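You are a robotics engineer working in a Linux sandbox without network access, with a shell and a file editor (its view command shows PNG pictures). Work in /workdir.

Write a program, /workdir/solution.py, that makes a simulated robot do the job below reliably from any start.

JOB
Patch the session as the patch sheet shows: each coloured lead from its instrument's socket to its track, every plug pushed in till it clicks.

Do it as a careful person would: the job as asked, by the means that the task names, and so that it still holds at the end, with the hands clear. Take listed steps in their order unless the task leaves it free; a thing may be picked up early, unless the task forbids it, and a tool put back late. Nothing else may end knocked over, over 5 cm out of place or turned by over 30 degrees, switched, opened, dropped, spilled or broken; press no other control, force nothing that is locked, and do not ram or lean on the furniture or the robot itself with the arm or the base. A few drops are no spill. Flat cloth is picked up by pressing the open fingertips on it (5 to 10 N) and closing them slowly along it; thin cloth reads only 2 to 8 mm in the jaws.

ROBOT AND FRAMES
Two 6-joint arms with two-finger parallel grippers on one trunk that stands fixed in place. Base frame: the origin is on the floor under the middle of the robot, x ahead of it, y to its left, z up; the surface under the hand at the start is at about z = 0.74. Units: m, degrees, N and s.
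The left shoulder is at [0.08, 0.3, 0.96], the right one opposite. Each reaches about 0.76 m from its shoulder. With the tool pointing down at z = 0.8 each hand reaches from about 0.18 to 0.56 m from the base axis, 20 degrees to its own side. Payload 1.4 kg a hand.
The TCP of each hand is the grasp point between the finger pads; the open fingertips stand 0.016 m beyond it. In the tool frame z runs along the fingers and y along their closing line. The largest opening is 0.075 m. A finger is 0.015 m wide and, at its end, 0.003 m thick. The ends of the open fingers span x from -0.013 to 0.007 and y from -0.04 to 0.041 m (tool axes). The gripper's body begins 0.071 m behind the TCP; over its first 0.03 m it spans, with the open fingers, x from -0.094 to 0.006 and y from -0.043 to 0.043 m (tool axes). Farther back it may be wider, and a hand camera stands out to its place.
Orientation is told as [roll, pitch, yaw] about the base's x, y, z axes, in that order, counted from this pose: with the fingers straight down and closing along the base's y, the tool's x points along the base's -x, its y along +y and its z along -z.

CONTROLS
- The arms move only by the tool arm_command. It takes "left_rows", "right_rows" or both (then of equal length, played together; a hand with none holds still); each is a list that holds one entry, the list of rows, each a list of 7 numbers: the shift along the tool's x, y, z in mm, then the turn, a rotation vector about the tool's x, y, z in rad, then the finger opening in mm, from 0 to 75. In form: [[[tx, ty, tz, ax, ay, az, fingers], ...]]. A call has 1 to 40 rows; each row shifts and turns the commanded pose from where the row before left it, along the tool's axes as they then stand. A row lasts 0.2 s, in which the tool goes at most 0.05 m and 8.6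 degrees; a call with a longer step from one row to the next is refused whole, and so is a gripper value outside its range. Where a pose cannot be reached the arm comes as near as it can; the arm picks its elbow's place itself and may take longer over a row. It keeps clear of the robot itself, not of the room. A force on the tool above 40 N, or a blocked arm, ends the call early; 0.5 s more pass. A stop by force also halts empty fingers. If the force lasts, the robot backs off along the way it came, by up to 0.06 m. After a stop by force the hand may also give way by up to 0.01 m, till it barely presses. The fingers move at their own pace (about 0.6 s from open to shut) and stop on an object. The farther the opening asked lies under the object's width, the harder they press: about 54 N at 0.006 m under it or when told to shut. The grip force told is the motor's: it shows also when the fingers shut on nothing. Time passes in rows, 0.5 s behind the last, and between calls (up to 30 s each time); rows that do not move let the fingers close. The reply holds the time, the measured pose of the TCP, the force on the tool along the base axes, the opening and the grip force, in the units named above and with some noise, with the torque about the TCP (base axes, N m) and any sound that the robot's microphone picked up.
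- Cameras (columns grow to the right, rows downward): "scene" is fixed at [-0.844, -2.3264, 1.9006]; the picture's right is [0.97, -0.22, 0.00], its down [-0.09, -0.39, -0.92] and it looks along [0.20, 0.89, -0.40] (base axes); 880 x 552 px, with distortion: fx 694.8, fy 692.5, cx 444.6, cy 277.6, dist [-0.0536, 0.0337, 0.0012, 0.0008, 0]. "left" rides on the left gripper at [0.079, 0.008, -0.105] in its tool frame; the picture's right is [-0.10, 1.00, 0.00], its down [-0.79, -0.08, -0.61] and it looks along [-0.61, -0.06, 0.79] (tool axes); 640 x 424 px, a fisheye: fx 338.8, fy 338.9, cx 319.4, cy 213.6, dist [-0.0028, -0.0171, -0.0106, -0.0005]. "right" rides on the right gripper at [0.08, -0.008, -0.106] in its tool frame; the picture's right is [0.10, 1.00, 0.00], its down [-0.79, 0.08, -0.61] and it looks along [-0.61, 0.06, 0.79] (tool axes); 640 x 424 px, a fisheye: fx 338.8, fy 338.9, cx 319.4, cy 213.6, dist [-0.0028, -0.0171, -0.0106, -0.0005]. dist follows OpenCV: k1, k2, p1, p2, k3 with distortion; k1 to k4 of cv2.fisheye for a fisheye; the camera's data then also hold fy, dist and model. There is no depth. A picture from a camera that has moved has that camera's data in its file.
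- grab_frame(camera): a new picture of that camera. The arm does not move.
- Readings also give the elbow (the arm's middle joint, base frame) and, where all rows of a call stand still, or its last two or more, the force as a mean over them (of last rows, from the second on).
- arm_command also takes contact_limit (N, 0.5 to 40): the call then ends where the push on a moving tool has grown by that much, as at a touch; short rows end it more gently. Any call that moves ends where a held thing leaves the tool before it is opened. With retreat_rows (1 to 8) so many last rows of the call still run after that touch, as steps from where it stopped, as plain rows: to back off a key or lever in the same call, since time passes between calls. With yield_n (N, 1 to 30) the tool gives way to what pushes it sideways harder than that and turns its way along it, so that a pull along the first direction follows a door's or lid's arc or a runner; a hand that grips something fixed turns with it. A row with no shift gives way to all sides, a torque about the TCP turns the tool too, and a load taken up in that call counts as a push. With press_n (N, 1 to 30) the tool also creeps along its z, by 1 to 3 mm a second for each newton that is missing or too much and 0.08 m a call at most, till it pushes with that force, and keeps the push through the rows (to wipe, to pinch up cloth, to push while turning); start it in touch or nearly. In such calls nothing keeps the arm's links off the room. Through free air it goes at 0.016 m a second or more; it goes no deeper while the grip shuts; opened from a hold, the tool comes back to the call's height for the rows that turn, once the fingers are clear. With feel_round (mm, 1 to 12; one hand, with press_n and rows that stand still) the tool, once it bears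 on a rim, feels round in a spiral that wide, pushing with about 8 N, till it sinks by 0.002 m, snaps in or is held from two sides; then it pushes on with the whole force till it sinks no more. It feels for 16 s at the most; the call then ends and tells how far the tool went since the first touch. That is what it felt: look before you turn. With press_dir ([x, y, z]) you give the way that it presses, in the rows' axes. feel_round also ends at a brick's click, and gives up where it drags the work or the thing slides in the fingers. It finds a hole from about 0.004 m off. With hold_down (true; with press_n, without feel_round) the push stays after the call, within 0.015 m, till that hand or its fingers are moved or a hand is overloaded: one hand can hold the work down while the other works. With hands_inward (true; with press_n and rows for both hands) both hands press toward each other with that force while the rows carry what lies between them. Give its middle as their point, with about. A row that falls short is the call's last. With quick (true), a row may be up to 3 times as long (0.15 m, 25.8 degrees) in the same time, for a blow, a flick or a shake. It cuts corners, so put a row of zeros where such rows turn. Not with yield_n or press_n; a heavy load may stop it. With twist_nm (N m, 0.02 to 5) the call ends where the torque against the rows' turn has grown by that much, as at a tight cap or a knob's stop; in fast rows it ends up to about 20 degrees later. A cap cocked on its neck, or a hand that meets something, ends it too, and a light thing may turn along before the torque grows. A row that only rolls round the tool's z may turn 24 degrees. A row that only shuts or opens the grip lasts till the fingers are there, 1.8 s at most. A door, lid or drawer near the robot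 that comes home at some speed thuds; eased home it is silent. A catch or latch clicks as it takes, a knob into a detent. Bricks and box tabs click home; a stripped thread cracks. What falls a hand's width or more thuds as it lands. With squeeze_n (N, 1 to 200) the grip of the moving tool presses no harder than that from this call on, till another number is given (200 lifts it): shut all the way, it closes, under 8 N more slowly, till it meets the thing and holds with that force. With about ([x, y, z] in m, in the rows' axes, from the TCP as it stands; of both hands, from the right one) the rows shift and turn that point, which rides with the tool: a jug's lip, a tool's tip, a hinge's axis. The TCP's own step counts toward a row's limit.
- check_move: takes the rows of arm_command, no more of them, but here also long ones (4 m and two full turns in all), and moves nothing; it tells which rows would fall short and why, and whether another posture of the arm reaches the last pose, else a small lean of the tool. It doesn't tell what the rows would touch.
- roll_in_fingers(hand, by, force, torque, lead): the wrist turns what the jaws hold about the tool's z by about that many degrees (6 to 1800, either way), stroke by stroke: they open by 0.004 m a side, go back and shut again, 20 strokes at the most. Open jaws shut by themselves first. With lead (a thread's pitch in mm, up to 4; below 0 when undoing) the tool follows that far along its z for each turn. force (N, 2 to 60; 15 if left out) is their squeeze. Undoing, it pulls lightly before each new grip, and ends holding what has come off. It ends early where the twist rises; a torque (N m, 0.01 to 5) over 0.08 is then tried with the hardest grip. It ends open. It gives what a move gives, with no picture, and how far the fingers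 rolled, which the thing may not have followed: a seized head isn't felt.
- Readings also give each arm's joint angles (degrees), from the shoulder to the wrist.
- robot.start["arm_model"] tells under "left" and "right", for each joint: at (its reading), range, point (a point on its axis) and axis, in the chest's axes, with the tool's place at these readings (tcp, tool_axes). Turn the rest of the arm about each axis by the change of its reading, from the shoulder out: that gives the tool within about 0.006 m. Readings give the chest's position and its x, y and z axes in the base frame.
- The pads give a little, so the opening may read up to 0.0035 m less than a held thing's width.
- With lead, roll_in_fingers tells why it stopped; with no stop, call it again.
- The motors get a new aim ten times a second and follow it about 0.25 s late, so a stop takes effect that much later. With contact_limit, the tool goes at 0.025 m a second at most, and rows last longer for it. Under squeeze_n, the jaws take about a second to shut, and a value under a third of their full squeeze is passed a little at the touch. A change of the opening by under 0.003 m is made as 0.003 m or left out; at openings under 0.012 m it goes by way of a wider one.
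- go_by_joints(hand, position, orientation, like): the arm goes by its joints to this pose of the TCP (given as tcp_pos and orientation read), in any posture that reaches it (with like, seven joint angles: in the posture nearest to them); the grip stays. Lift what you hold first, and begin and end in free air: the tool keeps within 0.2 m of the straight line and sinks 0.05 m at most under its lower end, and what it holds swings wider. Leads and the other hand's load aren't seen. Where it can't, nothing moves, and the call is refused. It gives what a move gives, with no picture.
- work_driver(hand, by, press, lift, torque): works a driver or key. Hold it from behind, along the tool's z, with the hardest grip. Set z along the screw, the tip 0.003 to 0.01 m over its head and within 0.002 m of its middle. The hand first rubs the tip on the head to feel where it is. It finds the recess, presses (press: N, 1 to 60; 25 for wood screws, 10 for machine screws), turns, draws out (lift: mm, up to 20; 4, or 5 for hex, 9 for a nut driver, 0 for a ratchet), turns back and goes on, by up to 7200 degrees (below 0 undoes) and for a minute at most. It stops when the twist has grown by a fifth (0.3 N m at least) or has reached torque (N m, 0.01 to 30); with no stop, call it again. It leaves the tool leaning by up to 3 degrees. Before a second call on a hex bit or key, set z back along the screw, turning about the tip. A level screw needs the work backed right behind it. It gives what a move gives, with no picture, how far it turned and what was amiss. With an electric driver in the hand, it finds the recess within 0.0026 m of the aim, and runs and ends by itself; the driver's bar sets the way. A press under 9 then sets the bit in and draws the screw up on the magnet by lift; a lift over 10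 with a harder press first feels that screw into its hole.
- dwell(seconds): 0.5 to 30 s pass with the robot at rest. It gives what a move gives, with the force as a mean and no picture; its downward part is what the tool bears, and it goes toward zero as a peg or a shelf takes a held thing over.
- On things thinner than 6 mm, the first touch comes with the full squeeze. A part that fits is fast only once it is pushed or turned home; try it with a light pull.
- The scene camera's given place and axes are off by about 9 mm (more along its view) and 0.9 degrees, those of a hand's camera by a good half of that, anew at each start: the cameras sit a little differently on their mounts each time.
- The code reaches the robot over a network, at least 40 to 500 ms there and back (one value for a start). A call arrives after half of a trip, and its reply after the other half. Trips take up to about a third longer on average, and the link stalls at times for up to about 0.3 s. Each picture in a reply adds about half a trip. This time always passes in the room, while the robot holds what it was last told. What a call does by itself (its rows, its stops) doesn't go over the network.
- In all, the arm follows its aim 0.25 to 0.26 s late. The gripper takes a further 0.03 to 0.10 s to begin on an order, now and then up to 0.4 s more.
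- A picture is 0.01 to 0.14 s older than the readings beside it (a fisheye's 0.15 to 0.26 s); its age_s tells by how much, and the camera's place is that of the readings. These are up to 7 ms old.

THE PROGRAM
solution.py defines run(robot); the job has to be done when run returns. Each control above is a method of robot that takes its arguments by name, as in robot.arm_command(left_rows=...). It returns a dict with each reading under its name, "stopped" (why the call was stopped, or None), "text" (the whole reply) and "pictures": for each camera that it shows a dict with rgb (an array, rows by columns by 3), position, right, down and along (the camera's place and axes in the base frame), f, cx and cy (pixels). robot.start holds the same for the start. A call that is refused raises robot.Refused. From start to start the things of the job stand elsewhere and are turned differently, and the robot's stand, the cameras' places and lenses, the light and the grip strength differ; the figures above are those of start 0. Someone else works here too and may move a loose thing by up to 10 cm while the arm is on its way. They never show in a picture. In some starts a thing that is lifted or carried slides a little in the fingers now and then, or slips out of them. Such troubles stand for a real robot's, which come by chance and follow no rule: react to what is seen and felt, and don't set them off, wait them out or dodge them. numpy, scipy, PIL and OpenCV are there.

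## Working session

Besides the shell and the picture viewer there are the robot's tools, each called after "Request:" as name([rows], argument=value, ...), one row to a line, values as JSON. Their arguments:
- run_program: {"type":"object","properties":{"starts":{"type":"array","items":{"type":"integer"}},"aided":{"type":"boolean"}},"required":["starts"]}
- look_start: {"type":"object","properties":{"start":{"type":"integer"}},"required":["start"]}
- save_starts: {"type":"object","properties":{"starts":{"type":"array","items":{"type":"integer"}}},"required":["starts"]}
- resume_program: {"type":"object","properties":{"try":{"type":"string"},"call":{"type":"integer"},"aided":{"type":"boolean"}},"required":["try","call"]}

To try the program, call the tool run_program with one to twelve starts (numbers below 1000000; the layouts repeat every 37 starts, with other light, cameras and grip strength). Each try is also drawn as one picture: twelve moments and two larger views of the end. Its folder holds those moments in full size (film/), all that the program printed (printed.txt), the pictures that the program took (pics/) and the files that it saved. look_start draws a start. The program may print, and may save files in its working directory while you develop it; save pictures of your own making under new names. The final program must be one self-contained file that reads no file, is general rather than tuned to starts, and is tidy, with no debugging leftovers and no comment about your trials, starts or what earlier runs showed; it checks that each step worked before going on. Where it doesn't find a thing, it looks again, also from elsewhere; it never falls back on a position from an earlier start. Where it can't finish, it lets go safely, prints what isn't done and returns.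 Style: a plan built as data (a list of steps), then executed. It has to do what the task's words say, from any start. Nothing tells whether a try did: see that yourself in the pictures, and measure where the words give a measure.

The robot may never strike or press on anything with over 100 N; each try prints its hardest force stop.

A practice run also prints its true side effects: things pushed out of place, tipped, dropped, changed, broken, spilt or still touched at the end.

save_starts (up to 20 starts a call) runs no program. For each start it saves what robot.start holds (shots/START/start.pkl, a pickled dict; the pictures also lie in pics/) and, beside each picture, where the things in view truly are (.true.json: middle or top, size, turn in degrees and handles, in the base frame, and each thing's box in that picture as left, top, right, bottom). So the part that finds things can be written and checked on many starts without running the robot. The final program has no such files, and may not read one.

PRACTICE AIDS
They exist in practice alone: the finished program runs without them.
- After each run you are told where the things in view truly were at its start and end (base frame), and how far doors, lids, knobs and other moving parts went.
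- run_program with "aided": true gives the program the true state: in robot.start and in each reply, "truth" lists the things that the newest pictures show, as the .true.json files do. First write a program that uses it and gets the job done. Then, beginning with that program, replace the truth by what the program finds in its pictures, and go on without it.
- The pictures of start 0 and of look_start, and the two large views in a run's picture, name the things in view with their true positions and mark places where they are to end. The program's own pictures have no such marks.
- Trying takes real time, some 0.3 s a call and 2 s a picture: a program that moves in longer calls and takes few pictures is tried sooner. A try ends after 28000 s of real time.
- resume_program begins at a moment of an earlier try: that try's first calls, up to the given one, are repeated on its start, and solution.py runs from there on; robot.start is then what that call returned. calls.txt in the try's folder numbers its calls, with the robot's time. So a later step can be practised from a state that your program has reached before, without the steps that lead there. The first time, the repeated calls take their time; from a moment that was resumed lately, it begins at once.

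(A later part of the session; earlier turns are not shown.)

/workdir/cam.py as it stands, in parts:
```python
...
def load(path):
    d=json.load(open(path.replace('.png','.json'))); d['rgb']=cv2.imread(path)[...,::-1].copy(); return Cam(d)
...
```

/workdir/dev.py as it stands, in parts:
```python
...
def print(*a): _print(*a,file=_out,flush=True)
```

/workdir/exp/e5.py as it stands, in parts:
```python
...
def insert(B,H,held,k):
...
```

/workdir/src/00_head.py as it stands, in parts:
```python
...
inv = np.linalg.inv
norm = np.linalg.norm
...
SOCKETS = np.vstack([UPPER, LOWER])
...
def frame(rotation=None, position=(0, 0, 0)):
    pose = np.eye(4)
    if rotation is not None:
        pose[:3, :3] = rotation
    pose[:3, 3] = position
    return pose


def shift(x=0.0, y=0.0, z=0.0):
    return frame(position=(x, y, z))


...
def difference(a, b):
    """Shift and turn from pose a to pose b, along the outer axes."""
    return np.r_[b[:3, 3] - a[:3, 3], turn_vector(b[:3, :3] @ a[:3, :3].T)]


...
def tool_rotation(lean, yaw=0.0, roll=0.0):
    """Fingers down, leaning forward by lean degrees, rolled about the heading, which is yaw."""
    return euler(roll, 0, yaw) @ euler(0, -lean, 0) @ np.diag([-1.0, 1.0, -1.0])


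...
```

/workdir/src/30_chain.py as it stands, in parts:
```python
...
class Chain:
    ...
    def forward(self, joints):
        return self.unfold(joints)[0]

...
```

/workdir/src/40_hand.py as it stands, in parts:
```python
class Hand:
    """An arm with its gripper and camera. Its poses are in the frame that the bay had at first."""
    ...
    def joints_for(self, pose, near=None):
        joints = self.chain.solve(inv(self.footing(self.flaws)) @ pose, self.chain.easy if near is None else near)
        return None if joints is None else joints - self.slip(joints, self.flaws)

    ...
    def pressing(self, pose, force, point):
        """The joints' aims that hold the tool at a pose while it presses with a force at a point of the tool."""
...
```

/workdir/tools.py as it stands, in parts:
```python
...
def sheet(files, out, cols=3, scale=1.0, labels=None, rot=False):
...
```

```bash
cd /workdir; cat src/40_hand.py src/50_bench.py; cat exp/e5.py
```

```text
class Hand:
    """An arm with its gripper and camera. Its poses are in the frame that the bay had at first."""

    STIFFNESS = np.array([280.0, 320.0, 300.0, 13.3, 13.0, 13.0])
    FLEX = np.array([0.0007] * 3 + [0.003] * 3)
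    FLAW_SIZES = np.r_[0.05, 0.05, 0.003, 0.05, [0.005] * 3, [0.011] * 3, 0.01, 0.01, 0.04, 0.04, 0.08]

    def __init__(self, robot, side):
        self.robot, self.side = robot, side
        self.chain = Chain(robot.start["arm_model"][side], np.array(robot.start["chest position"]))
        self.joints = self.chain.home
        self.take(robot.start)
        self.aim, self.opening = self.read, 75.0
        self.stand = np.eye(4)
        self.flaws = np.zeros(15)  # of the stand (4), the camera's mount (6) and the joints' zeros (5)
        self.mounts, self.sightings, self.fingertips = [], [], []
        self.mat = None
        self.note_fingers(View(robot.start["pictures"][side]))

    def take(self, reply):
        self.reply, name = reply, self.side + "_"
        self.read = frame(euler(*reply[name + "orientation"]) @ np.diag([-1.0, 1.0, -1.0]), reply[name + "tcp_pos"])
        told = np.radians(np.array(reply[name + "joint angles"])[Chain.JOINTS])
        solved = self.chain.solve(self.read, told)
        self.joints = told if solved is None else solved
        self.width = reply[name + "grip_width"]
        self.load = np.r_[reply[name + "wrist_force"], reply[name + "torque"]]

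    # What the readings truly mean

    def slip(self, joints, flaws):
        """How far the links lie from where the motors are read."""
        pose, axes, points = self.chain.unfold(joints)
        weight = np.cross(pose[:3, 3] - 0.12 * pose[:3, 2] - points, (0, 0, -1.0))
        return np.r_[0, flaws[10:]] + 0.03 * (weight * axes).sum(1)

    def footing(self, flaws):
        return frame(turn([0, 0, flaws[3]]), flaws[:3]) @ self.stand

    def truly(self, joints, flaws=None):
        flaws = self.flaws if flaws is None else flaws
        return self.footing(flaws) @ self.chain.forward(joints + self.slip(joints, flaws))

    def joints_for(self, pose, near=None):
        joints = self.chain.solve(inv(self.footing(self.flaws)) @ pose, self.chain.easy if near is None else near)
        return None if joints is None else joints - self.slip(joints, self.flaws)

    def reaches(self, pose, spare=4.0):
        """Whether the joints allow a pose, with the hand and its camera clear of the robot's own base."""
        joints = self.joints_for(pose)
        if self.chain.slack(joints) < spare:
            return False
        tool = self.chain.forward(joints)
        lens, grip = apply(tool, self.told_mount[:3, 3]), tool[:3, 3]
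        least = 0.194 + 0.008 * abs(tool[1, 0])
        return lens[2] > 0.92 or abs(lens[1]) > 0.46 or (lens[0] > least and grip[0] > 0.238)

    @property
    def pose(self):
        return self.truly(self.joints)

    @property
    def mount(self):
        return self.told_mount @ twist(self.flaws[4:10])

    def look(self):
        view = View(self.robot.grab_frame(camera=self.side)["pictures"][self.side])
        self.note_fingers(view)
        self.place(view)
        return view

    def view_joints(self, view):
        joints = self.chain.solve(view.read @ inv(self.told_mount), view.joints)
        return view.joints if joints is None else joints

    def place(self, view):
        view.tool = self.truly(self.view_joints(view))
        view.pose = view.tool @ self.mount

    def note_fingers(self, view):
        """Notes where the camera is told to sit, and where it sees the tips of the open fingers."""
        view.joints = self.joints
        if len(self.mounts) < 9:
            self.mounts.append(inv(self.read) @ view.read)
            mean = np.mean(self.mounts, 0)
            self.told_mount = frame(nearest_rotation(mean[:3, :3]), mean[:3, 3])
        if self.width < 0.05:
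            return
        light = np.log(view.rgb.max(2).astype(np.float32) + 20)
        u, v = np.meshgrid(*[np.arange(-14.0, 15.0)] * 2)
        for side in (1, -1):
            depth = np.minimum(np.minimum(v, 2.3 + 0.28 * v + side * u), 0.8 * (2.3 + 0.76 * v - side * u))
            wedge = cv2.GaussianBlur(np.clip(0.5 - depth, 0, 1).astype(np.float32), (0, 0), 1.0)
            point = np.array([0.0055, side * (self.width / 2 + 0.0015), 0.0132])
            guess = view.pixels(apply(inv(self.told_mount), point))
            cut = cv2.getRectSubPix(light, (121, 121), tuple(map(float, guess)))
            best, offset = peak(cv2.matchTemplate(cut, wedge, cv2.TM_CCOEFF_NORMED))
            if best > 0.92:
                self.fingertips.append((point, guess + offset))

    def calibrate(self):
        """Fits the arm's flaws to the pictures of the bay and the fingertips; gives each picture's misfit."""
        views = self.sightings
        joints = [self.view_joints(view) for view in views]
        points, pixels = (np.array([tip[k] for tip in self.fingertips]) for k in (0, 1))

        def misfit(flaws):
            mount = self.told_mount @ twist(flaws[4:10])
            parts = [v.trust @ difference(v.surveyed, self.truly(q, flaws) @ mount) for v, q in zip(views, joints)]
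            if len(points):
                parts.append((views[0].pixels(apply(inv(mount), points)) - pixels).ravel() / 0.8)
            return np.r_[np.concatenate(parts), flaws / self.FLAW_SIZES]

        fit = least_squares(misfit, self.flaws, x_scale=self.FLAW_SIZES, loss="soft_l1", f_scale=2.0, max_nfev=25)
        self.flaws = fit.x
        return norm(fit.fun[:6 * len(views)].reshape(-1, 6), axis=1)

    # Moving

    def play(self, aims, step=0.035, hold=0, **options):
        """Plays straight moves through poses given as the arm reads them; tells why it stopped, if it did."""
        path, last = [], self.aim
        for aim in aims:
            change = difference(last, aim)
            count = int(max(norm(change[:3]) / step, norm(change[3:]) / 0.12)) + 1
            path += [displaced(last, change * (k + 1) / count) for k in range(count)]
            last = aim
        path += [last] * hold
        self.heard = ""
        for first in range(0, len(path), 40):
            rows = []
            for aim in path[first:first + 40]:
                row, self.aim = inv(self.aim) @ aim, aim
                rows.append([*map(float, row[:3, 3] * 1000), *map(float, turn_vector(row[:3, :3])), self.opening])
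            reply = self.robot.arm_command(**{self.side + "_rows": [rows]}, **options)
            self.take(reply)
            self.heard += " ".join(line for line in reply["text"].splitlines() if "heard" in line)
            if reply["stopped"] or "out of reach" in reply["text"]:
                self.aim = self.read
                return reply["stopped"] or "out of reach"
        return None

    def go(self, *poses, opening=None, **options):
        aims = []
        for pose in poses:
            joints = self.joints_for(pose)
            if self.chain.slack(joints) < 1:
                raise Trouble(f"the {self.side} arm does not reach that far")
            aims.append(self.chain.forward(joints))
        if opening is not None:
            self.opening = float(opening)
        return self.play(aims, **options)

    def fingers(self, opening, **options):
        self.opening = float(opening)
        self.play([], hold=3, **options)

    def tremble(self, joints, size=1.0, rows=8):
        """Aims that swing about the joint angles less and less, so that friction lets the arm come to them."""
        swing = np.radians([0.4, 0.4, 0.4, 1.0, 1.0, 1.0]) * size
        return [self.chain.forward(joints + swing * (1 - k / rows) * (-1) ** k) for k in range(rows + 1)]

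    def settle(self, pose):
        """Comes to a pose in free air as exactly as the arm can."""
        for _ in range(3):
            stop = self.play(self.tremble(self.joints_for(pose), 1.3), hold=1)
            error = difference(self.aim, self.read)
            if stop or (norm(error[:3]) < 0.0022 and norm(error[3:]) < 0.012):
                return stop
            self.aim = self.read
        return None

    def strained(self):
        """The tool's pose, with the bending of the links under the present load."""
        return self.truly(self.joints + self.FLEX * (self.chain.jacobian(self.joints)[1].T @ self.load))

    def pressing(self, pose, force, point):
        """The joints' aims that hold the tool at a pose while it presses with a force at a point of the tool."""
        joints = self.joints_for(pose, self.joints)
        if joints is None:
            raise Trouble(f"the {self.side} arm does not reach that far")
        tool, jacobian = self.chain.jacobian(joints)
        force = self.footing(self.flaws)[:3, :3].T @ force
        torques = jacobian.T @ np.r_[force, np.cross(tool[:3, :3] @ point, force)]
        return joints + torques * (1 / self.STIFFNESS + self.FLEX)


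# ---------------------------------------------------------------- getting to know the workplace

class Bench:
    """Both hands, the bay, and what the cameras show of it."""

    SEARCH = {"right": [(0.31, -0.22, 0.97, 28, 0), (0.30, -0.10, 0.97, 35, 10), (0.33, -0.32, 0.95, 25, -10),
                        (0.40, -0.20, 0.98, 25, 0)]}
    SURVEY = {"right": [(-0.10, 0.0, 0.17, 30, 0, 0), (-0.09, 0.15, 0.13, 25, -25, 0), (-0.08, 0.12, 0.08, 36, 0, -15),
                        (-0.12, 0.0, 0.12, 15, 0, 0), (-0.09, -0.02, 0.10, 45, 40, 0), (-0.08, -0.10, 0.08, 36, 0, 15),
                        (-0.09, -0.15, 0.13, 35, 25, 0), (-0.08, -0.14, 0.09, 28, -15, -15),
                        (-0.12, 0.0, 0.14, -5, 0, 0)],
              "left": [(-0.12, 0.20, 0.19, 25, -30, 0), (-0.09, 0.15, 0.13, 35, -25, 0), (-0.08, 0.15, 0.09, 36, 0, -10),
                       (-0.10, 0.18, 0.12, 20, -50, 0), (-0.08, 0.23, 0.10, 35, -45, 15), (-0.10, 0.10, 0.10, 30, -20, -20),
                       (-0.13, 0.17, 0.13, 5, -15, 0)]}

    def __init__(self, robot):
        self.left, self.right = Hand(robot, "left"), Hand(robot, "right")
        self.panel = Panel()
        self.bay = np.eye(4)

    def park(self, hand):
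        sign = 1 if hand is self.left else -1
        rest = frame(tool_rotation(10), (0.30, sign * 0.48, 1.02))
        hand.play([frame(hand.aim[:3, :3], (*hand.aim[:2, 3], max(hand.aim[2, 3], 0.98))), rest])

    def find_bay(self):
        hand = self.right
        for x, y, z, lean, yaw in self.SEARCH["right"]:
            hand.play([frame(tool_rotation(lean, yaw), (x, y, z))])
            view = hand.look()
            bay = self.panel.search(view)
            if bay is not None:
                level = frame(turn([0, 0, math.radians(heading(bay))]), (*bay[:2, 3], MAT_HEIGHT))
                self.left.stand = self.right.stand = inv(level)
                self.sight(hand, view, bay)
                return
        raise Trouble("the patch bay is not in sight")

    def sight(self, hand, view, bay):
        self.panel.survey(view, bay)
        hand.sightings.append(view)
        return hand.calibrate()

    def survey(self, hand):
        """Looks at the bay from many sides, to learn how far the readings are from the truth."""
        for x, y, z, lean, yaw, roll in self.SURVEY[hand.side]:
            pose = frame(tool_rotation(lean, yaw, roll), (x, y, z))
            if not hand.reaches(pose):
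                continue
            hand.go(pose, opening=75 if lean < 20 else 40, hold=1)
            view = hand.look()
            bay = self.panel.track(view, self.bay, 0.014, 1) if hand.sightings else None
            if bay is None:
                view.pose = view.read
                bay = self.panel.search(view)
            if bay is not None:
                misfits = self.sight(hand, view, bay)
        print(hand.side, misfits.round(1), (hand.flaws / hand.FLAW_SIZES).round(1), len(hand.fingertips))
        for view in hand.sightings:
            hand.place(view)
            view.bay = self.bay
        x, y = np.meshgrid(np.arange(-0.12, -0.02, 0.01), np.arange(-0.2, 0.2, 0.01))
        colours = []
        for view in hand.sightings:
            pixels = view.project(np.stack([x, y, 0 * x], -1))
            colours += list(sample(view.rgb, pixels)[view.inside(pixels)])
        colours = np.array(colours, float)
        hand.mat = np.median(colours[colours.sum(1) > np.median(colours.sum(1))], 0)

def grip_pose(plug,lean):
    yaw=heading(plug); R=tool_rotation(lean,yaw); a=math.radians(lean)
    p=plug[:3,3]-0.009*plug[:3,0]; p[2]=0.0132*math.cos(a)+0.0055*math.sin(a)
    return frame(R,p)
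def scan(B,H,y,colour):
    H.go(frame(tool_rotation(3),(-0.12,y,0.16)),opening=0,hold=1); v=H.look(); v.bay=B.bay; keep('scan',v)
    return v,lying_plugs(v,likeness(v.rgb,H.mat,colour))
def pick(B,H,plug,colour,lean):
    G=grip_pose(plug,lean)
    H.go(shift(z=0.07)@G,shift(z=0.035)@G,opening=34,hold=1); v=H.look(); v.bay=B.bay; keep('hover',v)
    fit,sc=fit_plug([(v,likeness(v.rgb,H.mat,colour))],[*plug[:3,3],math.radians(heading(plug)),0],[0.003,0.003,0,0.1,0])
    print(' hover',round(sc,2),(fit[:3]-plug[:3,3])*1000,round(math.degrees(fit[3]),1))
    plug=plug_pose(fit); G=grip_pose(plug,lean)
    H.go(shift(z=0.012)@G,step=0.01); H.settle(shift(z=0.010)@G); H.go(shift(z=-0.0025)@G,step=0.005); H.play(H.tremble(H.joints_for(shift(z=-0.0015)@G),0.7,6),hold=1)
    d=difference(G,H.pose); keep('down',H.look(),plug=plug)
    H.fingers(0,squeeze_n=200); T=H.pose
    held=inv(T)@plug; held[1,3]=0; ax=held[:3,0]*(1,0,1); ax/=norm(ax); held[:3,:3]=np.array([ax,[0,1,0],np.cross(ax,[0,1,0])]).T
    print(' down',d[:3]*1000,np.degrees(d[3:]),'width',H.width,'held',held[:3,3]*1000)
    keep('shut',H.look(),held=held)
    H.go(shift(z=0.03)@G,step=0.01,hold=1); keep('lifted',H.look(),held=held)
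    return held
def insert(B,H,held,k):
    S=lambda s:B.bay@shift(*SOCKETS[k])@shift(s-TIP)@inv(held)
    H.go(S(-0.02),step=0.02,hold=1); v=H.look(); keep('front',v,held=held,k=k)
    b=B.panel.track(v,B.bay)
    if b is not None:
        print(' bay',b[:3,3]*1000,np.degrees(turn_vector(b[:3,:3])),v.marks); bay=b
    else: bay=B.bay; print(' no bay')
    M=bay@shift(*SOCKETS[k]); S=lambda s:M@shift(s-TIP)@inv(held)
    H.go(S(-0.004),step=0.01); H.settle(S(-0.004))
    st=dict(s=-0.004,dz=0,dy=0)
    def push(F,lead,pitch=0,yaw=0,**kw):
        P=M@shift(0,st['dy'],st['dz'])@frame(euler(0,pitch,yaw))@shift(st['s']+lead-TIP)@inv(held)
        qc=H.pressing(P,M[:3,0]*F,held[:3,3])
        stop=H.play(H.tremble(qc,0.6,6),hold=3,**kw)
        e=inv(M)@H.strained()@held@shift(TIP); ds=e[0,3]-st['s']; st['s']=e[0,3]
        LOG.append(dict(tag='k',dq=qc-H.joints,tau=H.chain.jacobian(H.joints)[1].T@H.load))
        print('  F%2d p%4.1f y%4.1f %s %s %s %s %s'%(F,pitch,yaw,(e[:3,3]*1000).round(1),np.degrees(turn_vector(e[:3,:3])).round(1),H.load[:3].round(0),H.load[3:].round(1),H.heard))
        return ds
    for i in range(10):
        ds=push(2,0.004)
        if st['s']>0.013: break
    if k>7:
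        for i in range(3): push(4,0.001)
        for p,y in ((1,0),(0,0),(-1,0),(-2,0),(-3,0),(-1,0),(-1,1),(-1,2),(-1,-1),(-1,-2),(-1,0)):
            push(4,0.001,p,y)
            if H.heard: break
        for F in range(5,19):
            if H.heard or st['s']>0.033: break
            push(F,0.001,-1,0)
    else:
        H.fingers(0,squeeze_n=18); print('light',H.width,H.reply['right_gripper_force'])
        for F in range(3,19):
            if H.heard or st['s']>0.033: break
            push(F,0.001)
    s1=st['s']
    v=H.look(); b=B.panel.track(v,bay,0.014,3); keep('end',v,held=held,k=k)
    if b is not None:
        e2=inv(b@shift(*SOCKETS[k]))@v.tool@held@shift(TIP); print('  cam %s %s'%((e2[:3,3]*1000).round(1),np.degrees(turn_vector(e2[:3,:3])).round(1)))
    H.go(S(s1),step=0.008); H.play(H.tremble(H.joints_for(S(s1)))); H.fingers(24)
    H.go(shift(-0.02,0,0.06)@S(0.029),step=0.015,hold=1); v=H.look(); keep('away',v)
    b=B.panel.track(v,B.bay,0.014)
    if b is not None:
        print(' bay after',b[:3,3]*1000,round(heading(b),1)); B.bay=frame(turn([0,0,math.radians(heading(b))]),(*b[:2,3],0))
def run(robot):
    B=Bench(Spy(robot)); R=B.right; B.park(B.left); B.find_bay(); B.survey(R); B.panel.learn(R.sightings)
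    try:
        for colour,y,jobs in (('green',-0.06,(11,4)),):
            for k in jobs:
                v,P=scan(B,R,y,colour); P=[p for p in P if p[0]>0.4]
                print(colour,k,[(round(float(s),2),*(p[:2,3]*1000).round().tolist(),round(heading(p))) for s,p in P])
                P=[p for s,p in P if k>7 or p[1,3]<-0.02]
                P=[p for p in P if R.reaches(grip_pose(p,36 if k>7 else 30))]
                if not P: continue
                plug=min(P,key=lambda p:abs(p[1,3]-SOCKETS[k,1]))
                held=pick(B,R,plug,colour,36 if k>7 else 30)
                if R.width>0.011: insert(B,R,held,k)
    finally:
        pickle.dump((LOG,R.mat,R.mount),open('out.pkl','wb'))
```

```bash
cd /workdir; cat runs/014_start2/log.txt | cut -c1-170; ls runs/014_start2 runs/014_start2/film
```

```text
right [2.4 2.6 1.9 4.7 1.6 2.1 1.7 1.2 3.5 2.7] [ 0.  -0.  -0.6  0.9 -0.3  0.1  1.8 -0.2  0.  -1.  -0.3 -0.8  0.7 -0.5  0.9] 5
green 11 [(0.64, -72.0, -91.0, 1), (0.6, -72.0, -47.0, 0)]
 hover 0.72 [-1.21  0.45  0.  ] 0.1
 down [ 0.13 -0.28 -0.33] [-0.02  0.03  0.21] width 0.0134 held [-2.28  0.   10.4 ]
 bay [0.16 0.68 0.57] [ 0.01 -0.02 -0.13] 23
  F 2 p 0.0 y 0.0 [ 1.1 -0.8  0.5] [-0.3 -0.   0. ] [-1.  0. -2.] [0.  0.1 0. ] 
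  F 2 p 0.0 y 0.0 [ 7.4 -1.3  0.6] [-0.1 -0.1 -0. ] [ 0.  1. -2.] [-0.   0.1  0. ] 
  F 2 p 0.0 y 0.0 [10.4 -1.7  0.1] [-0.2  0.2 -0. ] [-3.  0.  3.] [-0.  -0.1 -0. ] 
  F 2 p 0.0 y 0.0 [12.8 -1.4  0. ] [-0.4  0.5 -0. ] [-3.  0.  1.] [ 0.  -0.1  0. ] 
  F 2 p 0.0 y 0.0 [15.6 -1.5 -0.1] [-0.4  0.4 -0. ] [-4. -0.  3.] [ 0. -0.  0.] 
  F 4 p 0.0 y 0.0 [15.5 -1.4 -0.7] [-0.4  0.2  0. ] [-5. -1. -1.] [ 0.  0. -0.] 
  F 4 p 0.0 y 0.0 [16.8 -1.4  0.3] [-0.4 -0.1 -0.1] [-4.  0.  1.] [ 0.  0. -0.] 
  F 4 p 0.0 y 0.0 [16.2 -2.3 -0.6] [-0.4  0.5 -0.1] [-6. -1.  1.] [-0.  0. -0.] 
  F 4 p 1.0 y 0.0 [16.7 -2.1 -0.6] [-0.5  1.4 -0. ] [-6. -0.  2.] [-0.  -0.1 -0. ] 
  F 4 p 0.0 y 0.0 [17.  -2.3 -0.5] [-0.5  0.2 -0.1] [-6. -1.  2.] [-0. -0.  0.] 
  F 4 p-1.0 y 0.0 [16.6 -2.4 -0.8] [-0.5 -0.5 -0.1] [-6. -1.  1.] [ 0.   0.1 -0. ] 
  F 4 p-2.0 y 0.0 [16.4 -1.3 -0.2] [-0.4 -1.3  0.1] [-4. -1. -1.] [-0.   0.2 -0. ] 
  F 4 p-3.0 y 0.0 [17.3 -2.3  1.4] [-0.4 -2.8 -0.1] [-4. -0.  3.] [-0.   0.1 -0. ] 
  F 4 p-1.0 y 0.0 [16.7 -2.4  0.4] [-0.5 -0.5  0. ] [-7. -2.  1.] [ 0.  -0.1 -0. ] 
  F 4 p-1.0 y 1.0 [17.3 -1.9  0.9] [-0.4 -0.8  0.8] [-6. -0.  2.] [-0.  -0.1 -0.1] 
  F 4 p-1.0 y 2.0 [17.3 -1.8  0.5] [-0.1 -0.4  1.3] [-8. -0.  2.] [-0.  -0.1 -0.2] 
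  F 4 p-1.0 y-1.0 [18.  -1.8  1.1] [-0.6 -0.8 -0.8] [-6.  0.  4.] [ 0.  -0.1  0. ] 
  F 4 p-1.0 y-2.0 [18.3 -2.1  1.5] [-1.  -0.8 -1.3] [-4. -1.  3.] [ 0.  -0.   0.1] 
  F 4 p-1.0 y 0.0 [18.3 -1.9  0.8] [-0.4 -0.6  0. ] [-8.  0.  5.] [ 0.  -0.2 -0. ] 
  F 5 p-1.0 y 0.0 [17.8 -2.4 -0. ] [-0.6 -0.4 -0.1] [-9. -1.  3.] [ 0.  -0.1 -0. ] 
  F 6 p-1.0 y 0.0 [18.2 -2.5  0.4] [-0.5 -0.6 -0. ] [-8. -0.  1.] [-0.  0. -0.] 
  F 7 p-1.0 y 0.0 [18.5 -2.6  0.6] [-0.4 -0.7 -0.1] [-8. -1.  2.] [-0.  0. -0.] 
  F 8 p-1.0 y 0.0 [19.  -2.5  0.7] [-0.4 -0.7  0. ] [-9. -1.  3.] [ 0. -0. -0.] 
  F 9 p-1.0 y 0.0 [18.6 -2.9 -0.3] [-0.6 -0.5  0. ] [-12.  -1.   1.] [ 0. -0. -0.] 
  F10 p-1.0 y 0.0 [18.7 -2.9 -0.2] [-0.6 -0.7  0.1] [-12.  -1.  -0.] [ 0.  0. -0.] 
  F11 p-1.0 y 0.0 [19.7 -2.9  0.7] [-0.7 -0.6 -0. ] [-9. -1. -0.] [0.  0.2 0. ] 
  F12 p-1.0 y 0.0 [19.5 -3.2 -0.2] [-0.8 -0.3  0. ] [-14.  -0.   2.] [ 0.   0.1 -0. ] 
  F13 p-1.0 y 0.0 [19.9 -3.1  0.3] [-0.8 -0.4 -0. ] [-12.   0.  -0.] [-0.   0.2 -0. ] 
  F14 p-1.0 y 0.0 [20.1 -3.6  0.3] [-0.7 -0.3 -0.1] [-13.  -1.   1.] [-0.1  0.2 -0. ] 
  F15 p-1.0 y 0.0 [20.  -3.9 -0.4] [-0.9 -0.3 -0.1] [-17.  -2.   1.] [-0.   0.1 -0. ] 
  F16 p-1.0 y 0.0 [20.5 -3.6  0.2] [-0.7 -0.5  0. ] [-14.  -0.  -1.] [-0.   0.2  0. ] 
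  F17 p-1.0 y 0.0 [22.3 -3.5 -0. ] [-0.6 -0.7 -0. ] [-13.  -0.  -5.] [ 0.   0.4 -0. ] 
  F18 p-1.0 y 0.0 [25.1 -3.4  0.5] [-0.5 -1.  -0.1] [-12.   1.  -7.] [-0.   0.4 -0. ] 
  cam [24.1 -0.4  1.1] [-0.2 -0.9  0.1]
 bay after [1.25 1.38 0.28] 0.1
green 4 [(0.64, -69.0, -86.0, -29), (0.53, 1.0, 23.0, 0)]
 hover 0.82 [-1.38  0.16  0.  ] -28.9
 down [ 2.12 -0.03  0.31] [ 0.1  -0.39  0.2 ] width 0.0132 held [-2.31  0.   10.48]
 bay [1.58 1.48 0.21] [ 0.01 -0.03  0.03] 28
  F 2 p 0.0 y 0.0 [ 0.3 -1.5  0.3] [-0.5 -0.1  0.1] [-1. -1. -3.] [-0.   0.1 -0. ] 
  F 2 p 0.0 y 0.0 [ 5.7 -1.2 -0.3] [-0.4 -0.3 -0. ] [ 1.  0. -6.] [-0.   0.3  0. ] 
  F 2 p 0.0 y 0.0 [ 8.6 -1.2 -0.2] [-0.4  0.5  0.1] [-2. -0. -0.] [ 0.  0. -0.] 
  F 2 p 0.0 y 0.0 [10.1 -1.8  0.1] [-0.7  0.8  0. ] [-4.  0.  3.] [-0.  -0.1 -0. ] 
  F 2 p 0.0 y 0.0 [10.5 -1.8 -0.1] [-0.8  0.9  0.1] [-4.  0.  3.] [ 0.  -0.2  0. ] 
  F 2 p 0.0 y 0.0 [10.9 -2.2  0.2] [-0.8  0.9 -0.1] [-5. -0.  5.] [-0.  -0.2 -0. ] 
  F 2 p 0.0 y 0.0 [11.  -1.8 -0.1] [-0.8  0.9  0. ] [-5. -1.  6.] [-0.  -0.2  0. ] 
  F 2 p 0.0 y 0.0 [11.  -2.5 -0.7] [-0.6  0.9  0.2] [-6. -1.  2.] [-0.  -0.1 -0. ] 
  F 2 p 0.0 y 0.0 [12.1 -1.4  0.1] [-0.6  0.7  0.2] [-3.  0.  3.] [ 0.  -0.2 -0. ] 
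  F 2 p 0.0 y 0.0 [12.1 -2.3 -0.5] [-0.8  0.9  0. ] [-5. -1.  3.] [-0.  -0.1 -0. ] 
light 0.0132 17.4
  F 3 p 0.0 y 0.0 [11.8 -1.3 -0.8] [-0.7  0.5  0.2] [-3. -1. -1.] [0.  0.2 0. ] 
  F 4 p 0.0 y 0.0 [12.6 -1.4  0. ] [-0.8  0.3  0.1] [-3.  0. -1.] [0.  0.1 0. ] 
  F 5 p 0.0 y 0.0 [12.3 -1.6 -0.6] [-0.8  0.5  0.2] [-6. -1. -1.] [-0.   0.1 -0. ] 
  F 6 p 0.0 y 0.0 [14.2 -2.   0.4] [-0.7  0.2  0.1] [-3.  0. -1.] [ 0.   0.2 -0. ] 
  F 7 p 0.0 y 0.0 [15.2 -1.8  0.2] [-0.8  0.5 -0.1] [-8. -1. -2.] [-0.   0.1 -0. ] 
  F 8 p 0.0 y 0.0 [15.8 -2.3  0.2] [-1.   0.4  0.1] [-10.  -1.  -0.] [ 0.   0.  -0.1] 
  F 9 p 0.0 y 0.0 [17.2 -3.   0.6] [-0.9  0.1 -0.2] [-7. -1. -2.] [ 0.   0.1 -0. ] 
  F10 p 0.0 y 0.0 [17.4 -3.   0.7] [-1.2  0.3 -0.1] [-10.  -1.  -0.] [ 0.  0. -0.] 
  F11 p 0.0 y 0.0 [17.4 -3.3 -0.2] [-1.1  0.2 -0.1] [-11.  -2.  -1.] [-0.   0.2 -0. ] 
  F12 p 0.0 y 0.0 [17.9 -3.4 -0. ] [-0.9  0.3 -0.1] [-12.  -2.  -2.] [-0.   0.2 -0. ] 
  F13 p 0.0 y 0.0 [17.8 -3.6 -0.4] [-1.2  0.3 -0. ] [-13.  -2.  -3.] [-0.   0.3 -0.1] 
  F14 p 0.0 y 0.0 [18.8 -3.4  0.5] [-1.3  0.2 -0. ] [-13.  -0.  -0.] [-0.1  0.2 -0.1] 
  F15 p 0.0 y 0.0 [18.6 -3.7 -0.4] [-1.2  0.4 -0.2] [-16.  -2.  -2.] [-0.   0.2 -0.1] 
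  F16 p 0.0 y 0.0 [19.7 -3.6  0.6] [-1.2  0.1  0. ] [-14.  -1.  -1.] [-0.1  0.3 -0. ] 
  F17 p 0.0 y 0.0 [19.6 -4.3 -0.3] [-1.2  0.4 -0.1] [-17.  -2.  -3.] [ 0.   0.2 -0. ] 
  F18 p 0.0 y 0.0 [20.5 -3.9  0.8] [-1.3  0.3  0. ] [-18.   0.  -3.] [-0.   0.2 -0. ] 
  cam [18.6 -0.   1.6] [-0.9 -0.2  0.3]
 bay after [ 2.64  1.21 -0.28] 0.1
runs/014_start2:
calls.txt
film
film.png
log.txt
out.pkl
pics
printed.txt
solution.py

runs/014_start2/film:
00_0s.png
01_19s.png
02_37s.png
03_54s.png
04_70s.png
05_86s.png
06_102s.png
07_126s.png
08_151s.png
09_179s.png
10_213s.png
11_249s.png
```

View /workdir/start0/pics/000_scene.png

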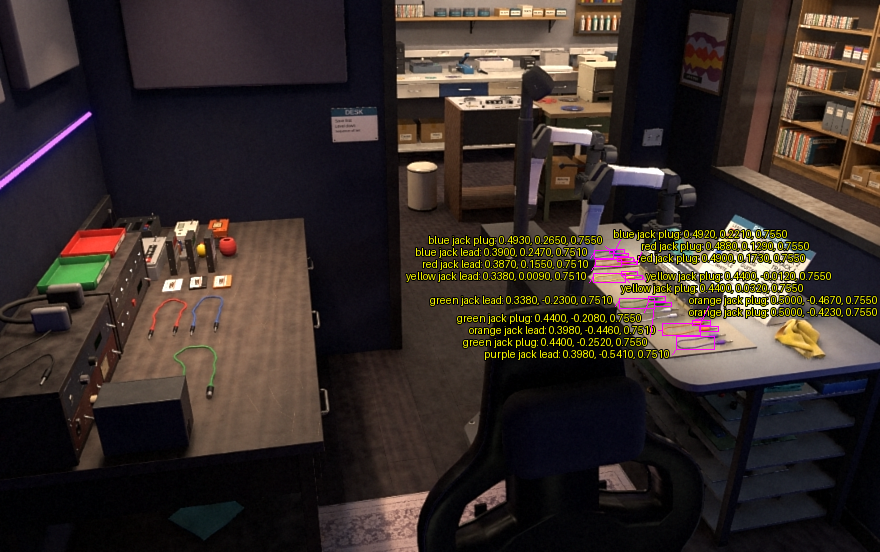

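```bash
cd /workdir; cat tools.py lib.py; cat > tmp/show.py <<'E'
import sys,pickle,cv2,numpy as np
sys.path.insert(0,'/workdir')
from tools import sheet
run=sys.argv[1]; tags=sys.argv[2].split(',') if len(sys.argv)>2 and sys.argv[2]!='all' else None
LOG=pickle.load(open(f'/workdir/runs/{run}/out.pkl','rb'))[0]
L=[(i,e) for i,e in enumerate(LOG) if 'jpg' in e and (tags is None or e['tag'] in tags)]
a=int(sys.argv[3]) if len(sys.argv)>3 else 0; b=int(sys.argv[4]) if len(sys.argv)>4 else 12
cols=int(sys.argv[5]) if len(sys.argv)>5 else 3
L=L[a:b]
ims=[cv2.imdecode(e['jpg'],1)[...,::-1].copy() for i,e in L]
sheet(ims,'/workdir/tmp/s.png',cols,min(1.0,1500/640/cols),['%d %s'%(i,e['tag']) for i,e in L],True)
print(len(L))
E
python3 tmp/show.py 014_start2 all 0 9
```

```text
import cv2, numpy as np
def sheet(files, out, cols=3, scale=1.0, labels=None, rot=False):
    ims=[]
    for i,f in enumerate(files):
        im=cv2.imread(f) if isinstance(f,str) else f
        if rot: im=cv2.rotate(im,cv2.ROTATE_180)
        im=cv2.resize(im,None,fx=scale,fy=scale,interpolation=cv2.INTER_AREA if scale<1 else cv2.INTER_CUBIC)
        t=labels[i] if labels else (f[-28:] if isinstance(f,str) else str(i))
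        cv2.putText(im,str(t),(4,14),cv2.FONT_HERSHEY_SIMPLEX,0.45,(0,255,255),1)
        ims.append(im)
    h=max(i.shape[0] for i in ims); w=max(i.shape[1] for i in ims)
    rows=(len(ims)+cols-1)//cols
    S=np.zeros((rows*h,cols*w,3),np.uint8)
    for i,im in enumerate(ims):
        S[i//cols*h:i//cols*h+im.shape[0], i%cols*w:i%cols*w+im.shape[1]]=im
    cv2.imwrite(out,S)
import glob
exec(''.join(open(f).read() for f in sorted(glob.glob('/workdir/src/*.py'))))
9
```

View /workdir/tmp/s.png

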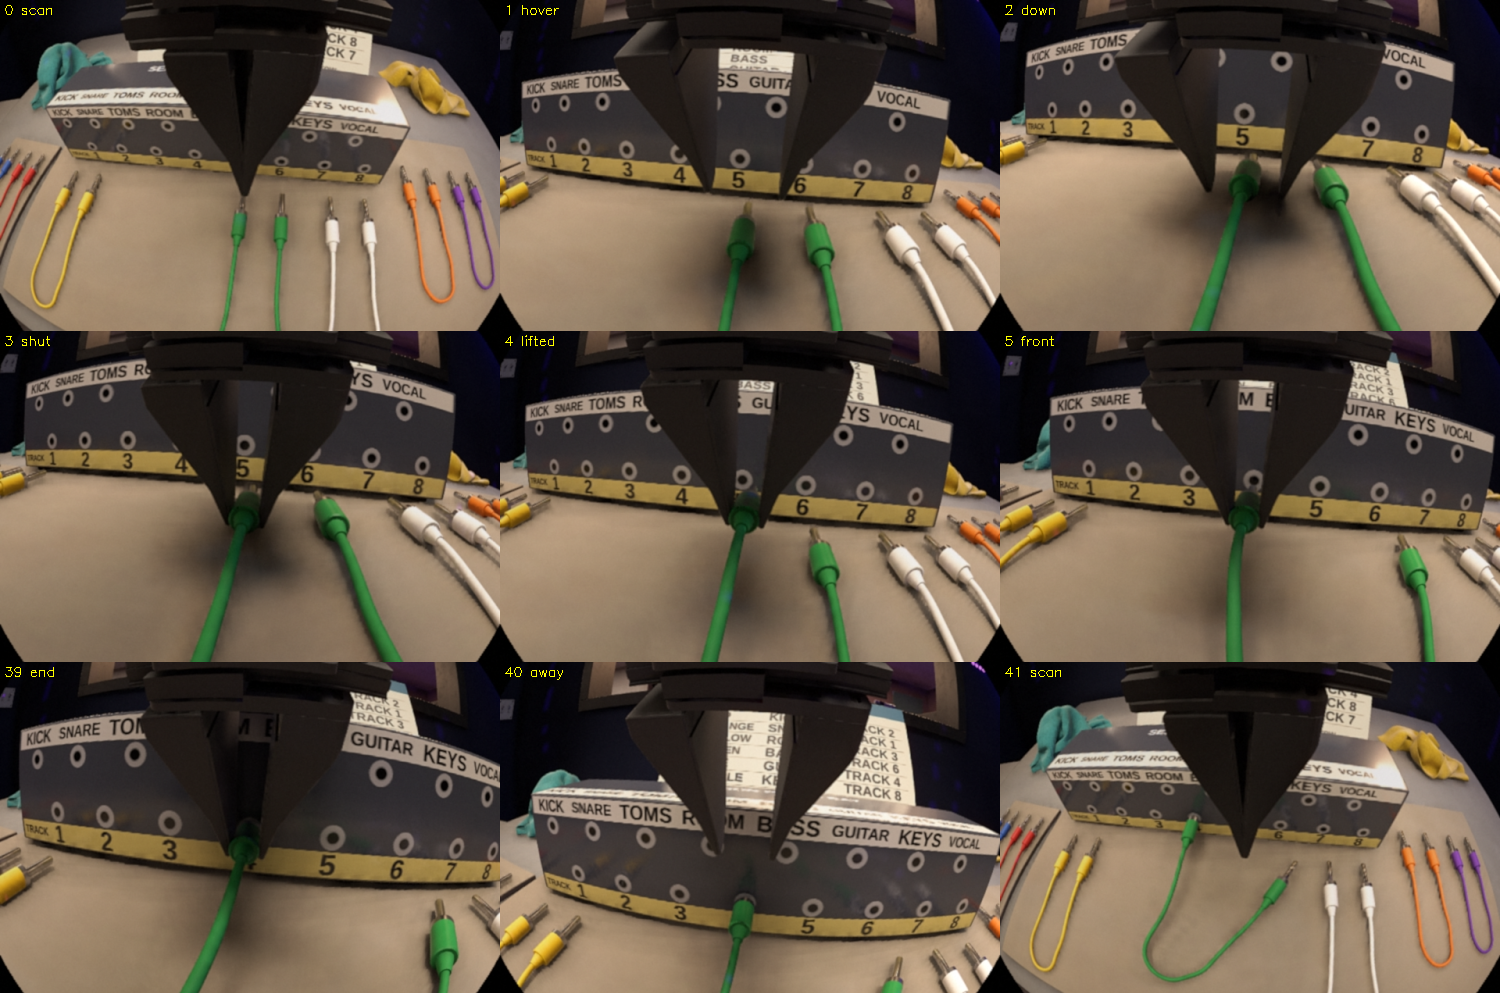

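```bash
cd /workdir; python3 - <<'E'
import pickle,numpy as np
np.set_printoptions(precision=3,suppress=True,linewidth=200)
s=pickle.load(open('shots/3/start.pkl','rb'))
for k,v in s['arm_model']['left'].items(): print(k,np.array(v).tolist())
E
grep -h -i "block" runs/01*/log.txt runs/01*/printed.txt | cut -c1-260 | head -5; python3 - <<'E'
import json
for t in json.load(open('/workdir/shots/3/pics/000_right.png.true.json')) if False else []: print(t)
E
ls shots/3 shots/3/pics
```

```text
at [0.05, 4.63, 0.0, 91.86, 83.61, 89.79, -0.08]
range [[-148.0, 173.0], [-88.0, 118.0], [0.0, 0.0], [2.0, 175.0], [-88.0, 88.0], [2.0, 178.0], [-118.0, 118.0]]
point [[0.06, 0.3, -0.0409], [0.08, 0.3, 0.0], [0.08, 0.3, 0.0], [0.1013, 0.2999, 0.2631], [0.3515, 0.2997, 0.295], [0.3909, 0.2997, 0.221], [0.3513, 0.2996, 0.1857]]
axis [[0.0, 0.0, -1.0], [0.0009, 1.0, 0.0], [0.0, 0.0, 0.0], [0.0009, 1.0, 0.0], [0.0009, 1.0, 0.0], [1.0, -0.0009, -0.0018], [0.0018, 0.0036, 1.0]]
slides [False, False, False, False, False, False, False]
tcp [0.3071, 0.2992, 0.0548]
tool_axes [[-1.0, 0.0023, 0.0018], [0.0023, 1.0, -0.0036], [-0.0018, -0.0036, -1.0]]
    [242] stops so far: 1 | stopped in row 4 (right hand): the arm was blocked; the commanded pose is now the measured one
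    [61] stops so far: 1 | stopped in row 9 (right hand): the arm was blocked; the commanded pose is now the measured one
    [107] stops so far: 2 | stopped in row 7 (right hand): the arm was blocked; the commanded pose is now the measured one
    [62] stops so far: 1 | stopped in row 1 (right hand): the arm was blocked; the commanded pose is now the measured one
    [109] stops so far: 2 | stopped in row 4 (right hand): the arm was blocked; the commanded pose is now the measured one
shots/3:
pics
start.pkl

shots/3/pics:
000_left.json
000_left.png
000_left.true.json
000_right.json
000_right.png
000_right.true.json
000_scene.json
000_scene.png
000_scene.true.json
```

```bash
cd /workdir; cat > tmp/c1.py <<'E'
import sys; sys.path.insert(0,'/workdir')
from lib import *
import pickle
np.set_printoptions(precision=3,suppress=True,linewidth=200)
class R: start=pickle.load(open('shots/3/start.pkl','rb'))
H=Hand(R,'right'); H.stand=inv(shift(0.5,-0.21,0.748))
for lean in (20,30,36,42,50,60,70):
  for k in (13,4):
    P=frame(tool_rotation(lean),SOCKETS[k]+(-0.035,0,0.008))
    H.joints=H.joints_for(P)
    if H.joints is None: print(lean,k,None); H.joints=H.chain.easy; continue
    q=H.pressing(P,np.array([21.,0,0]),np.array([-0.002,0,0.0105]))
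    d=difference(H.chain.forward(H.joints),H.chain.forward(q))
    print(lean,k,np.degrees(H.joints).round(0),np.degrees(q-H.joints).round(1),(d[:3]*1000).round(0),round(norm(d[:3])*1000),np.degrees(d[3:]).round(1))
E
python3 tmp/c1.py; grep -B3 -h "block" runs/013*/log.txt | cut -c1-150
```

```text
20 13 [  0.  32. 108.  19.  90.   0.] [ -0.   -0.8  -1.9 -23.4   0.1   0. ] [105.   0.  56.] 119 [  0.1 -26.2  -0.1]
20 4 [ 11.  29. 102.  29.  94.  11.] [ -0.4  -0.6  -1.7 -23.    3.2   0. ] [101.   7.  53.] 114 [  2.2 -25.4  -2.2]
30 13 [  0.  27. 120.   2.  90.   0.] [ -0.   -0.8  -2.  -22.3   0.1   0. ] [94.  0. 69.] 116 [  0.1 -25.1  -0.1]
30 4 [ 12.  22. 115.  13.  96.  11.] [ -0.4  -0.6  -1.8 -21.8   3.1   0. ] [89.  7. 65.] 111 [  2.8 -24.1  -2.5]
36 13 [  0.  25. 127.  -8.  90.   0.] [ -0.   -0.8  -2.  -21.2   0.1   0. ] [85.  0. 73.] 112 [  0.1 -24.   -0.1]
36 4 [ 13.  20. 122.   3.  97.  10.] [ -0.4  -0.6  -1.8 -20.7   2.9   0. ] [81.  6. 70.] 107 [  3.1 -23.   -2.6]
42 13 [  0.  24. 133. -20.  90.   0.] [ -0.   -0.8  -2.  -20.    0.1   0. ] [76.  0. 76.] 107 [  0.1 -22.8  -0.1]
42 4 [ 13.  17. 128.  -8.  99.  10.] [ -0.4  -0.6  -1.8 -19.5   2.6   0. ] [71.  6. 72.] 102 [  3.4 -21.6  -2.5]
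50 13 [  0.  24. 141. -36.  90.   0.] [ -0.   -0.8  -2.  -17.9   0.1   0. ] [63.  0. 76.] 98 [  0.1 -20.7  -0.1]
50 4 [ 14.  16. 136. -23. 101.   9.] [ -0.4  -0.6  -1.8 -17.5   2.2   0. ] [59.  5. 72.] 93 [  3.7 -19.5  -2.3]
60 13 [  0.  29. 148. -58.  90.   0.] [ -0.   -0.8  -1.9 -14.9   0.1   0. ] [46.  0. 70.] 84 [  0.1 -17.7  -0.1]
60 4 [ 15.  18. 145. -44. 103.   8.] [ -0.4  -0.6  -1.8 -14.5   1.6   0. ] [43.  4. 66.] 79 [  3.8 -16.4  -1.9]
70 13 [  1.  39. 153. -82.  91.   0.] [ -0.   -0.8  -1.8 -11.5   0.    0. ] [32.  0. 58.] 66 [  0.1 -14.1  -0. ]
70 4 [ 16.  25. 151. -67. 105.   6.] [ -0.4  -0.6  -1.7 -11.1   0.9   0. ] [29.  3. 55.] 62 [  3.5 -12.9  -1.3]grep: runs/013*/log.txt: No such file or directory
```

```bash
cd /workdir; for d in runs/013_start*; do echo == $d; grep -n -B2 -A1 -E "block|snap" $d/printed.txt | cut -c1-175 | head -40; done
```

```text
== runs/013_start2
4- down [ 0.52 -0.06 -0.04] [-0.04  0.05  0.08] width 0.0134 held [-1.99  0.   10.3 ]
5- bay [ 0.08 -0.16  0.71] [ 0.    0.28 -0.09] 22
6:    [61] stops so far: 1 | stopped in row 9 (right hand): the arm was blocked; the commanded pose is now the measured one
7-  F 15 [18.5 -3.1 -1.1] [-0.2  1.5 -0.1] [-14.   0.  -4.] 
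--
55-    [105] stops so far: 1
56-    [106] stops so far: 1
57:    [107] stops so far: 2 | stopped in row 7 (right hand): the arm was blocked; the commanded pose is now the measured one
58-  F 15 [18.2 -3.4  0.1] [-0.3  1.  -0.3] [-11.   0.  -6.] 
== runs/013_start3
4- down [-0.17 -0.89  0.2 ] [-0.11 -0.28  0.18] width 0.0128 held [-2.26  0.   11.09]
5- bay [0.19 0.53 0.04] [ 0.03 -0.08  0.04] 30
6:    [62] stops so far: 1 | stopped in row 1 (right hand): the arm was blocked; the commanded pose is now the measured one
7-  F 17 [19.5 -1.5 -0. ] [ 0.3  1.4 -0. ] [-14.   2.  -6.] 
--
56-    [107] stops so far: 1
57-    [108] stops so far: 1
58:    [109] stops so far: 2 | stopped in row 4 (right hand): the arm was blocked; the commanded pose is now the measured one
59-  F 16 [20.5 -2.1  1.5] [ 0.2  1.1 -0.4] [-14.  -0.  -7.] 
== runs/013_start5
10-  F 17 [25.7 -3.6 -1.7] [ 0.7  1.6 -0.3] [-14.   0.  -9.] 
11-  F 18 [26.8 -3.6 -1.8] [ 0.5  1.6 -0.3] [-16.   0.  -9.] 
12:  F 19 [29.8 -3.7 -1.1] [ 0.7  1.4 -0.4] [-15.  -0. -11.] heard: snap
13-  cam [28.9 -0.4  0.6] [0.9 0.4 0.2]
--
23-  F 16 [20.9 -3.2  1.4] [ 0.2  0.8 -0.3] [-16.  -0.  -1.] 
24-  F 17 [26.4 -3.7  2. ] [ 0.5  0.2 -0.6] [-12.  -1.  -7.] 
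25:  F 17 [31.3 -3.8  1.2] [ 0.1  0.4 -0.5] [-12.  -1. -10.] heard: snap
26-  cam [27.6 -0.4  2.5] [ 0.2 -1.4  0. ]
== runs/013_start6
4- down [-0.72 -0.39  0.32] [-0.21  0.08  0.55] width 0.0133 held [-2.57  0.   11.13]
5- bay [-0.74  1.04  0.6 ] [-0.    0.35 -0.02] 23
6:    [61] stops so far: 1 | stopped in row 9 (right hand): the arm was blocked; the commanded pose is now the measured one
7-  F 16 [17.5 -4.4 -0.5] [-0.2  1.3 -0.4] [-16.   0.  -5.] 
--
50-    [100] stops so far: 1
51-    [101] stops so far: 1
52:    [102] heard: snap | stops so far: 1
53-  F 11 [18.7 -3.5  0.7] [-0.3  0.4 -0.4] [-9. -0. -2.] 
--
57-  F 15 [21.7 -4.3  0.6] [-0.2  0.3 -0.4] [-12.   0.  -5.] 
58-  F 16 [25.6 -4.2  1.5] [-0.4 -0.1 -0.5] [-11.  -1.  -6.] 
59:  F 16 [28.5 -4.1  1.2] [-0.1  0.3 -0.6] [-13.   0.  -9.] heard: snap
60-  cam [26.9 -0.4  2.3] [ 0.2 -0.6 -0.2]
```

```bash
cd /workdir; cut -c1-150 runs/013_start6/printed.txt | grep -v "stops so far: 1$" | head -70; sed -n 20,67p exp/e4.py
```

```text
right [1.9 3.3 1.6 3.1 2.3 2.8 1.9 1.5 3.4 3. ] [ 0.4  0.1  0.1 -0.   0.1  0.7 -1.4 -0.8 -0.3 -0.  -0.3  0.2  1.  -0.2 -0. ] 5
green 11 [(0.56, -71.0, -91.0, 0), (0.56, -72.0, -47.0, 0)]
 hover 0.65 [-1.52 -0.56  0.  ] -0.6
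 down [-0.72 -0.39  0.32] [-0.21  0.08  0.55] width 0.0133 held [-2.57  0.   11.13]
 bay [-0.74  1.04  0.6 ] [-0.    0.35 -0.02] 23
    [61] stops so far: 1 | stopped in row 9 (right hand): the arm was blocked; the commanded pose is now the measured one
  F 16 [17.5 -4.4 -0.5] [-0.2  1.3 -0.4] [-16.   0.  -5.] 
  F 17 [18.1 -4.4  0.4] [-0.2  1.  -0.4] [-12.   0.  -7.] 
  F 18 [18.1 -4.3 -0.3] [-0.3  1.6 -0.3] [-15.   0.  -8.] 
  F 19 [18.6 -4.2  0.2] [-0.3  1.3 -0.3] [-14.  -0.  -8.] 
  F 20 [18.1 -4.9 -0.2] [-0.5  1.5 -0.3] [-17.  -2.  -9.] 
  F 21 [19.1 -4.6  0.6] [-0.2  1.3 -0.3] [-17.   0.  -8.] 
  F 22 [19.  -2.3 -1.2] [0.1 2.1 0.1] [  6.   2. -14.] 
  cam [18.1 -0.4  0.3] [0.3 1.8 0.2]
 bay after [ 1.43  0.86 -0.2 ] 0.0
green 4 [(0.56, -69.0, -85.0, -30), (0.46, -5.0, 22.0, -1)]
 hover 0.68 [-2.65 -0.27  0.  ] -29.7
 down [ 0.28 -1.06 -0.01] [-0.33 -0.35 -0.03] width 0.0133 held [-2.75  0.   10.15]
 bay [1.12 1.42 0.11] [0.   0.22 0.12] 24
  F 11 [18.7 -3.5  0.7] [-0.3  0.4 -0.4] [-9. -0. -2.] 
  F 12 [18.4 -4.2  0.1] [-0.4  0.8 -0.5] [-13.  -2.  -2.] 
  F 13 [19.  -4.1  0.5] [-0.4  0.7 -0.6] [-11.  -1.  -6.] 
  F 14 [19.8 -4.1  0.2] [-0.4  0.5 -0.5] [-12.  -1.  -6.] 
  F 15 [21.7 -4.3  0.6] [-0.2  0.3 -0.4] [-12.   0.  -5.] 
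  F 16 [25.6 -4.2  1.5] [-0.4 -0.1 -0.5] [-11.  -1.  -6.] 
  F 16 [28.5 -4.1  1.2] [-0.1  0.3 -0.6] [-13.   0.  -9.] heard: snap
  cam [26.9 -0.4  2.3] [ 0.2 -0.6 -0.2]
 bay after [ 2.7   1.04 -0.58] 0.1
    keep('shut',H.look(),held=held)
    H.go(shift(z=0.03)@G,step=0.01,hold=1); keep('lifted',H.look(),held=held)
    return held
def insert(B,H,held,k):
    S=lambda s:B.bay@shift(*SOCKETS[k])@shift(s-TIP)@inv(held)
    H.go(S(-0.02),step=0.02,hold=1); v=H.look(); keep('front',v,held=held,k=k)
    b=B.panel.track(v,B.bay)
    if b is not None:
        print(' bay',b[:3,3]*1000,np.degrees(turn_vector(b[:3,:3])),v.marks); bay=b
    else: bay=B.bay; print(' no bay')
    M=bay@shift(*SOCKETS[k]); S=lambda s:M@shift(s-TIP)@inv(held)
    H.go(S(-0.004),step=0.01); H.settle(S(-0.004))
    s=-0.004; F=0; txt=''; Fm=0
    for i in range(34):
        lead=0.004 if s<0.016 else 0.002
        qc=H.pressing(S(s+lead),M[:3,0]*F,held[:3,3])
        stop=H.play(H.tremble(qc,0.7,6),hold=2)
        e=inv(M)@H.strained()@held@shift(TIP); s1=e[0,3]
        LOG.append(dict(tag='k',dq=qc-H.joints,tau=H.chain.jacobian(H.joints)[1].T@H.load))
        txt+='\n  F %d %s %s %s %s'%(F,(e[:3,3]*1000).round(1),np.degrees(turn_vector(e[:3,:3])).round(1),H.load[:3].round(0),H.heard)
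        if 'snap' in H.heard or stop or s1>0.033: break
        if s1-s<0.002: F+=2 if F<10 else 1
        s=s1
        if F>22: break
    print('\n'.join(txt.split('\n')[-7:]))
    v=H.look(); b=B.panel.track(v,bay,0.014,3); keep('end',v,held=held,k=k)
    if b is not None:
        e2=inv(b@shift(*SOCKETS[k]))@v.tool@held@shift(TIP); print('  cam %s %s'%((e2[:3,3]*1000).round(1),np.degrees(turn_vector(e2[:3,:3])).round(1)))
    H.go(S(s1),step=0.008); H.play(H.tremble(H.joints_for(S(s1)))); H.fingers(24)
    H.go(shift(-0.02,0,0.06)@S(0.029),step=0.015,hold=1); v=H.look(); keep('away',v)
    b=B.panel.track(v,B.bay,0.014)
    if b is not None:
        print(' bay after',b[:3,3]*1000,round(heading(b),1)); B.bay=frame(turn([0,0,math.radians(heading(b))]),(*b[:2,3],0))
def run(robot):
    B=Bench(Spy(robot)); R=B.right; B.park(B.left); B.find_bay(); B.survey(R); B.panel.learn(R.sightings)
    try:
        for colour,y,jobs in (('green',-0.06,(11,4)),):
            for k in jobs:
                v,P=scan(B,R,y,colour); P=[p for p in P if p[0]>0.4]
                print(colour,k,[(round(float(s),2),*(p[:2,3]*1000).round().tolist(),round(heading(p))) for s,p in P])
                P=[p for s,p in P if k>7 or p[1,3]<-0.02]
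                P=[p for p in P if R.reaches(grip_pose(p,36 if k>7 else 30))]
                if not P: continue
                plug=min(P,key=lambda p:abs(p[1,3]-SOCKETS[k,1]))
                held=pick(B,R,plug,colour,36 if k>7 else 30)
                if R.width>0.011: insert(B,R,held,k)
    finally:
        pickle.dump((LOG,R.mat,R.mount),open('out.pkl','wb'))
```

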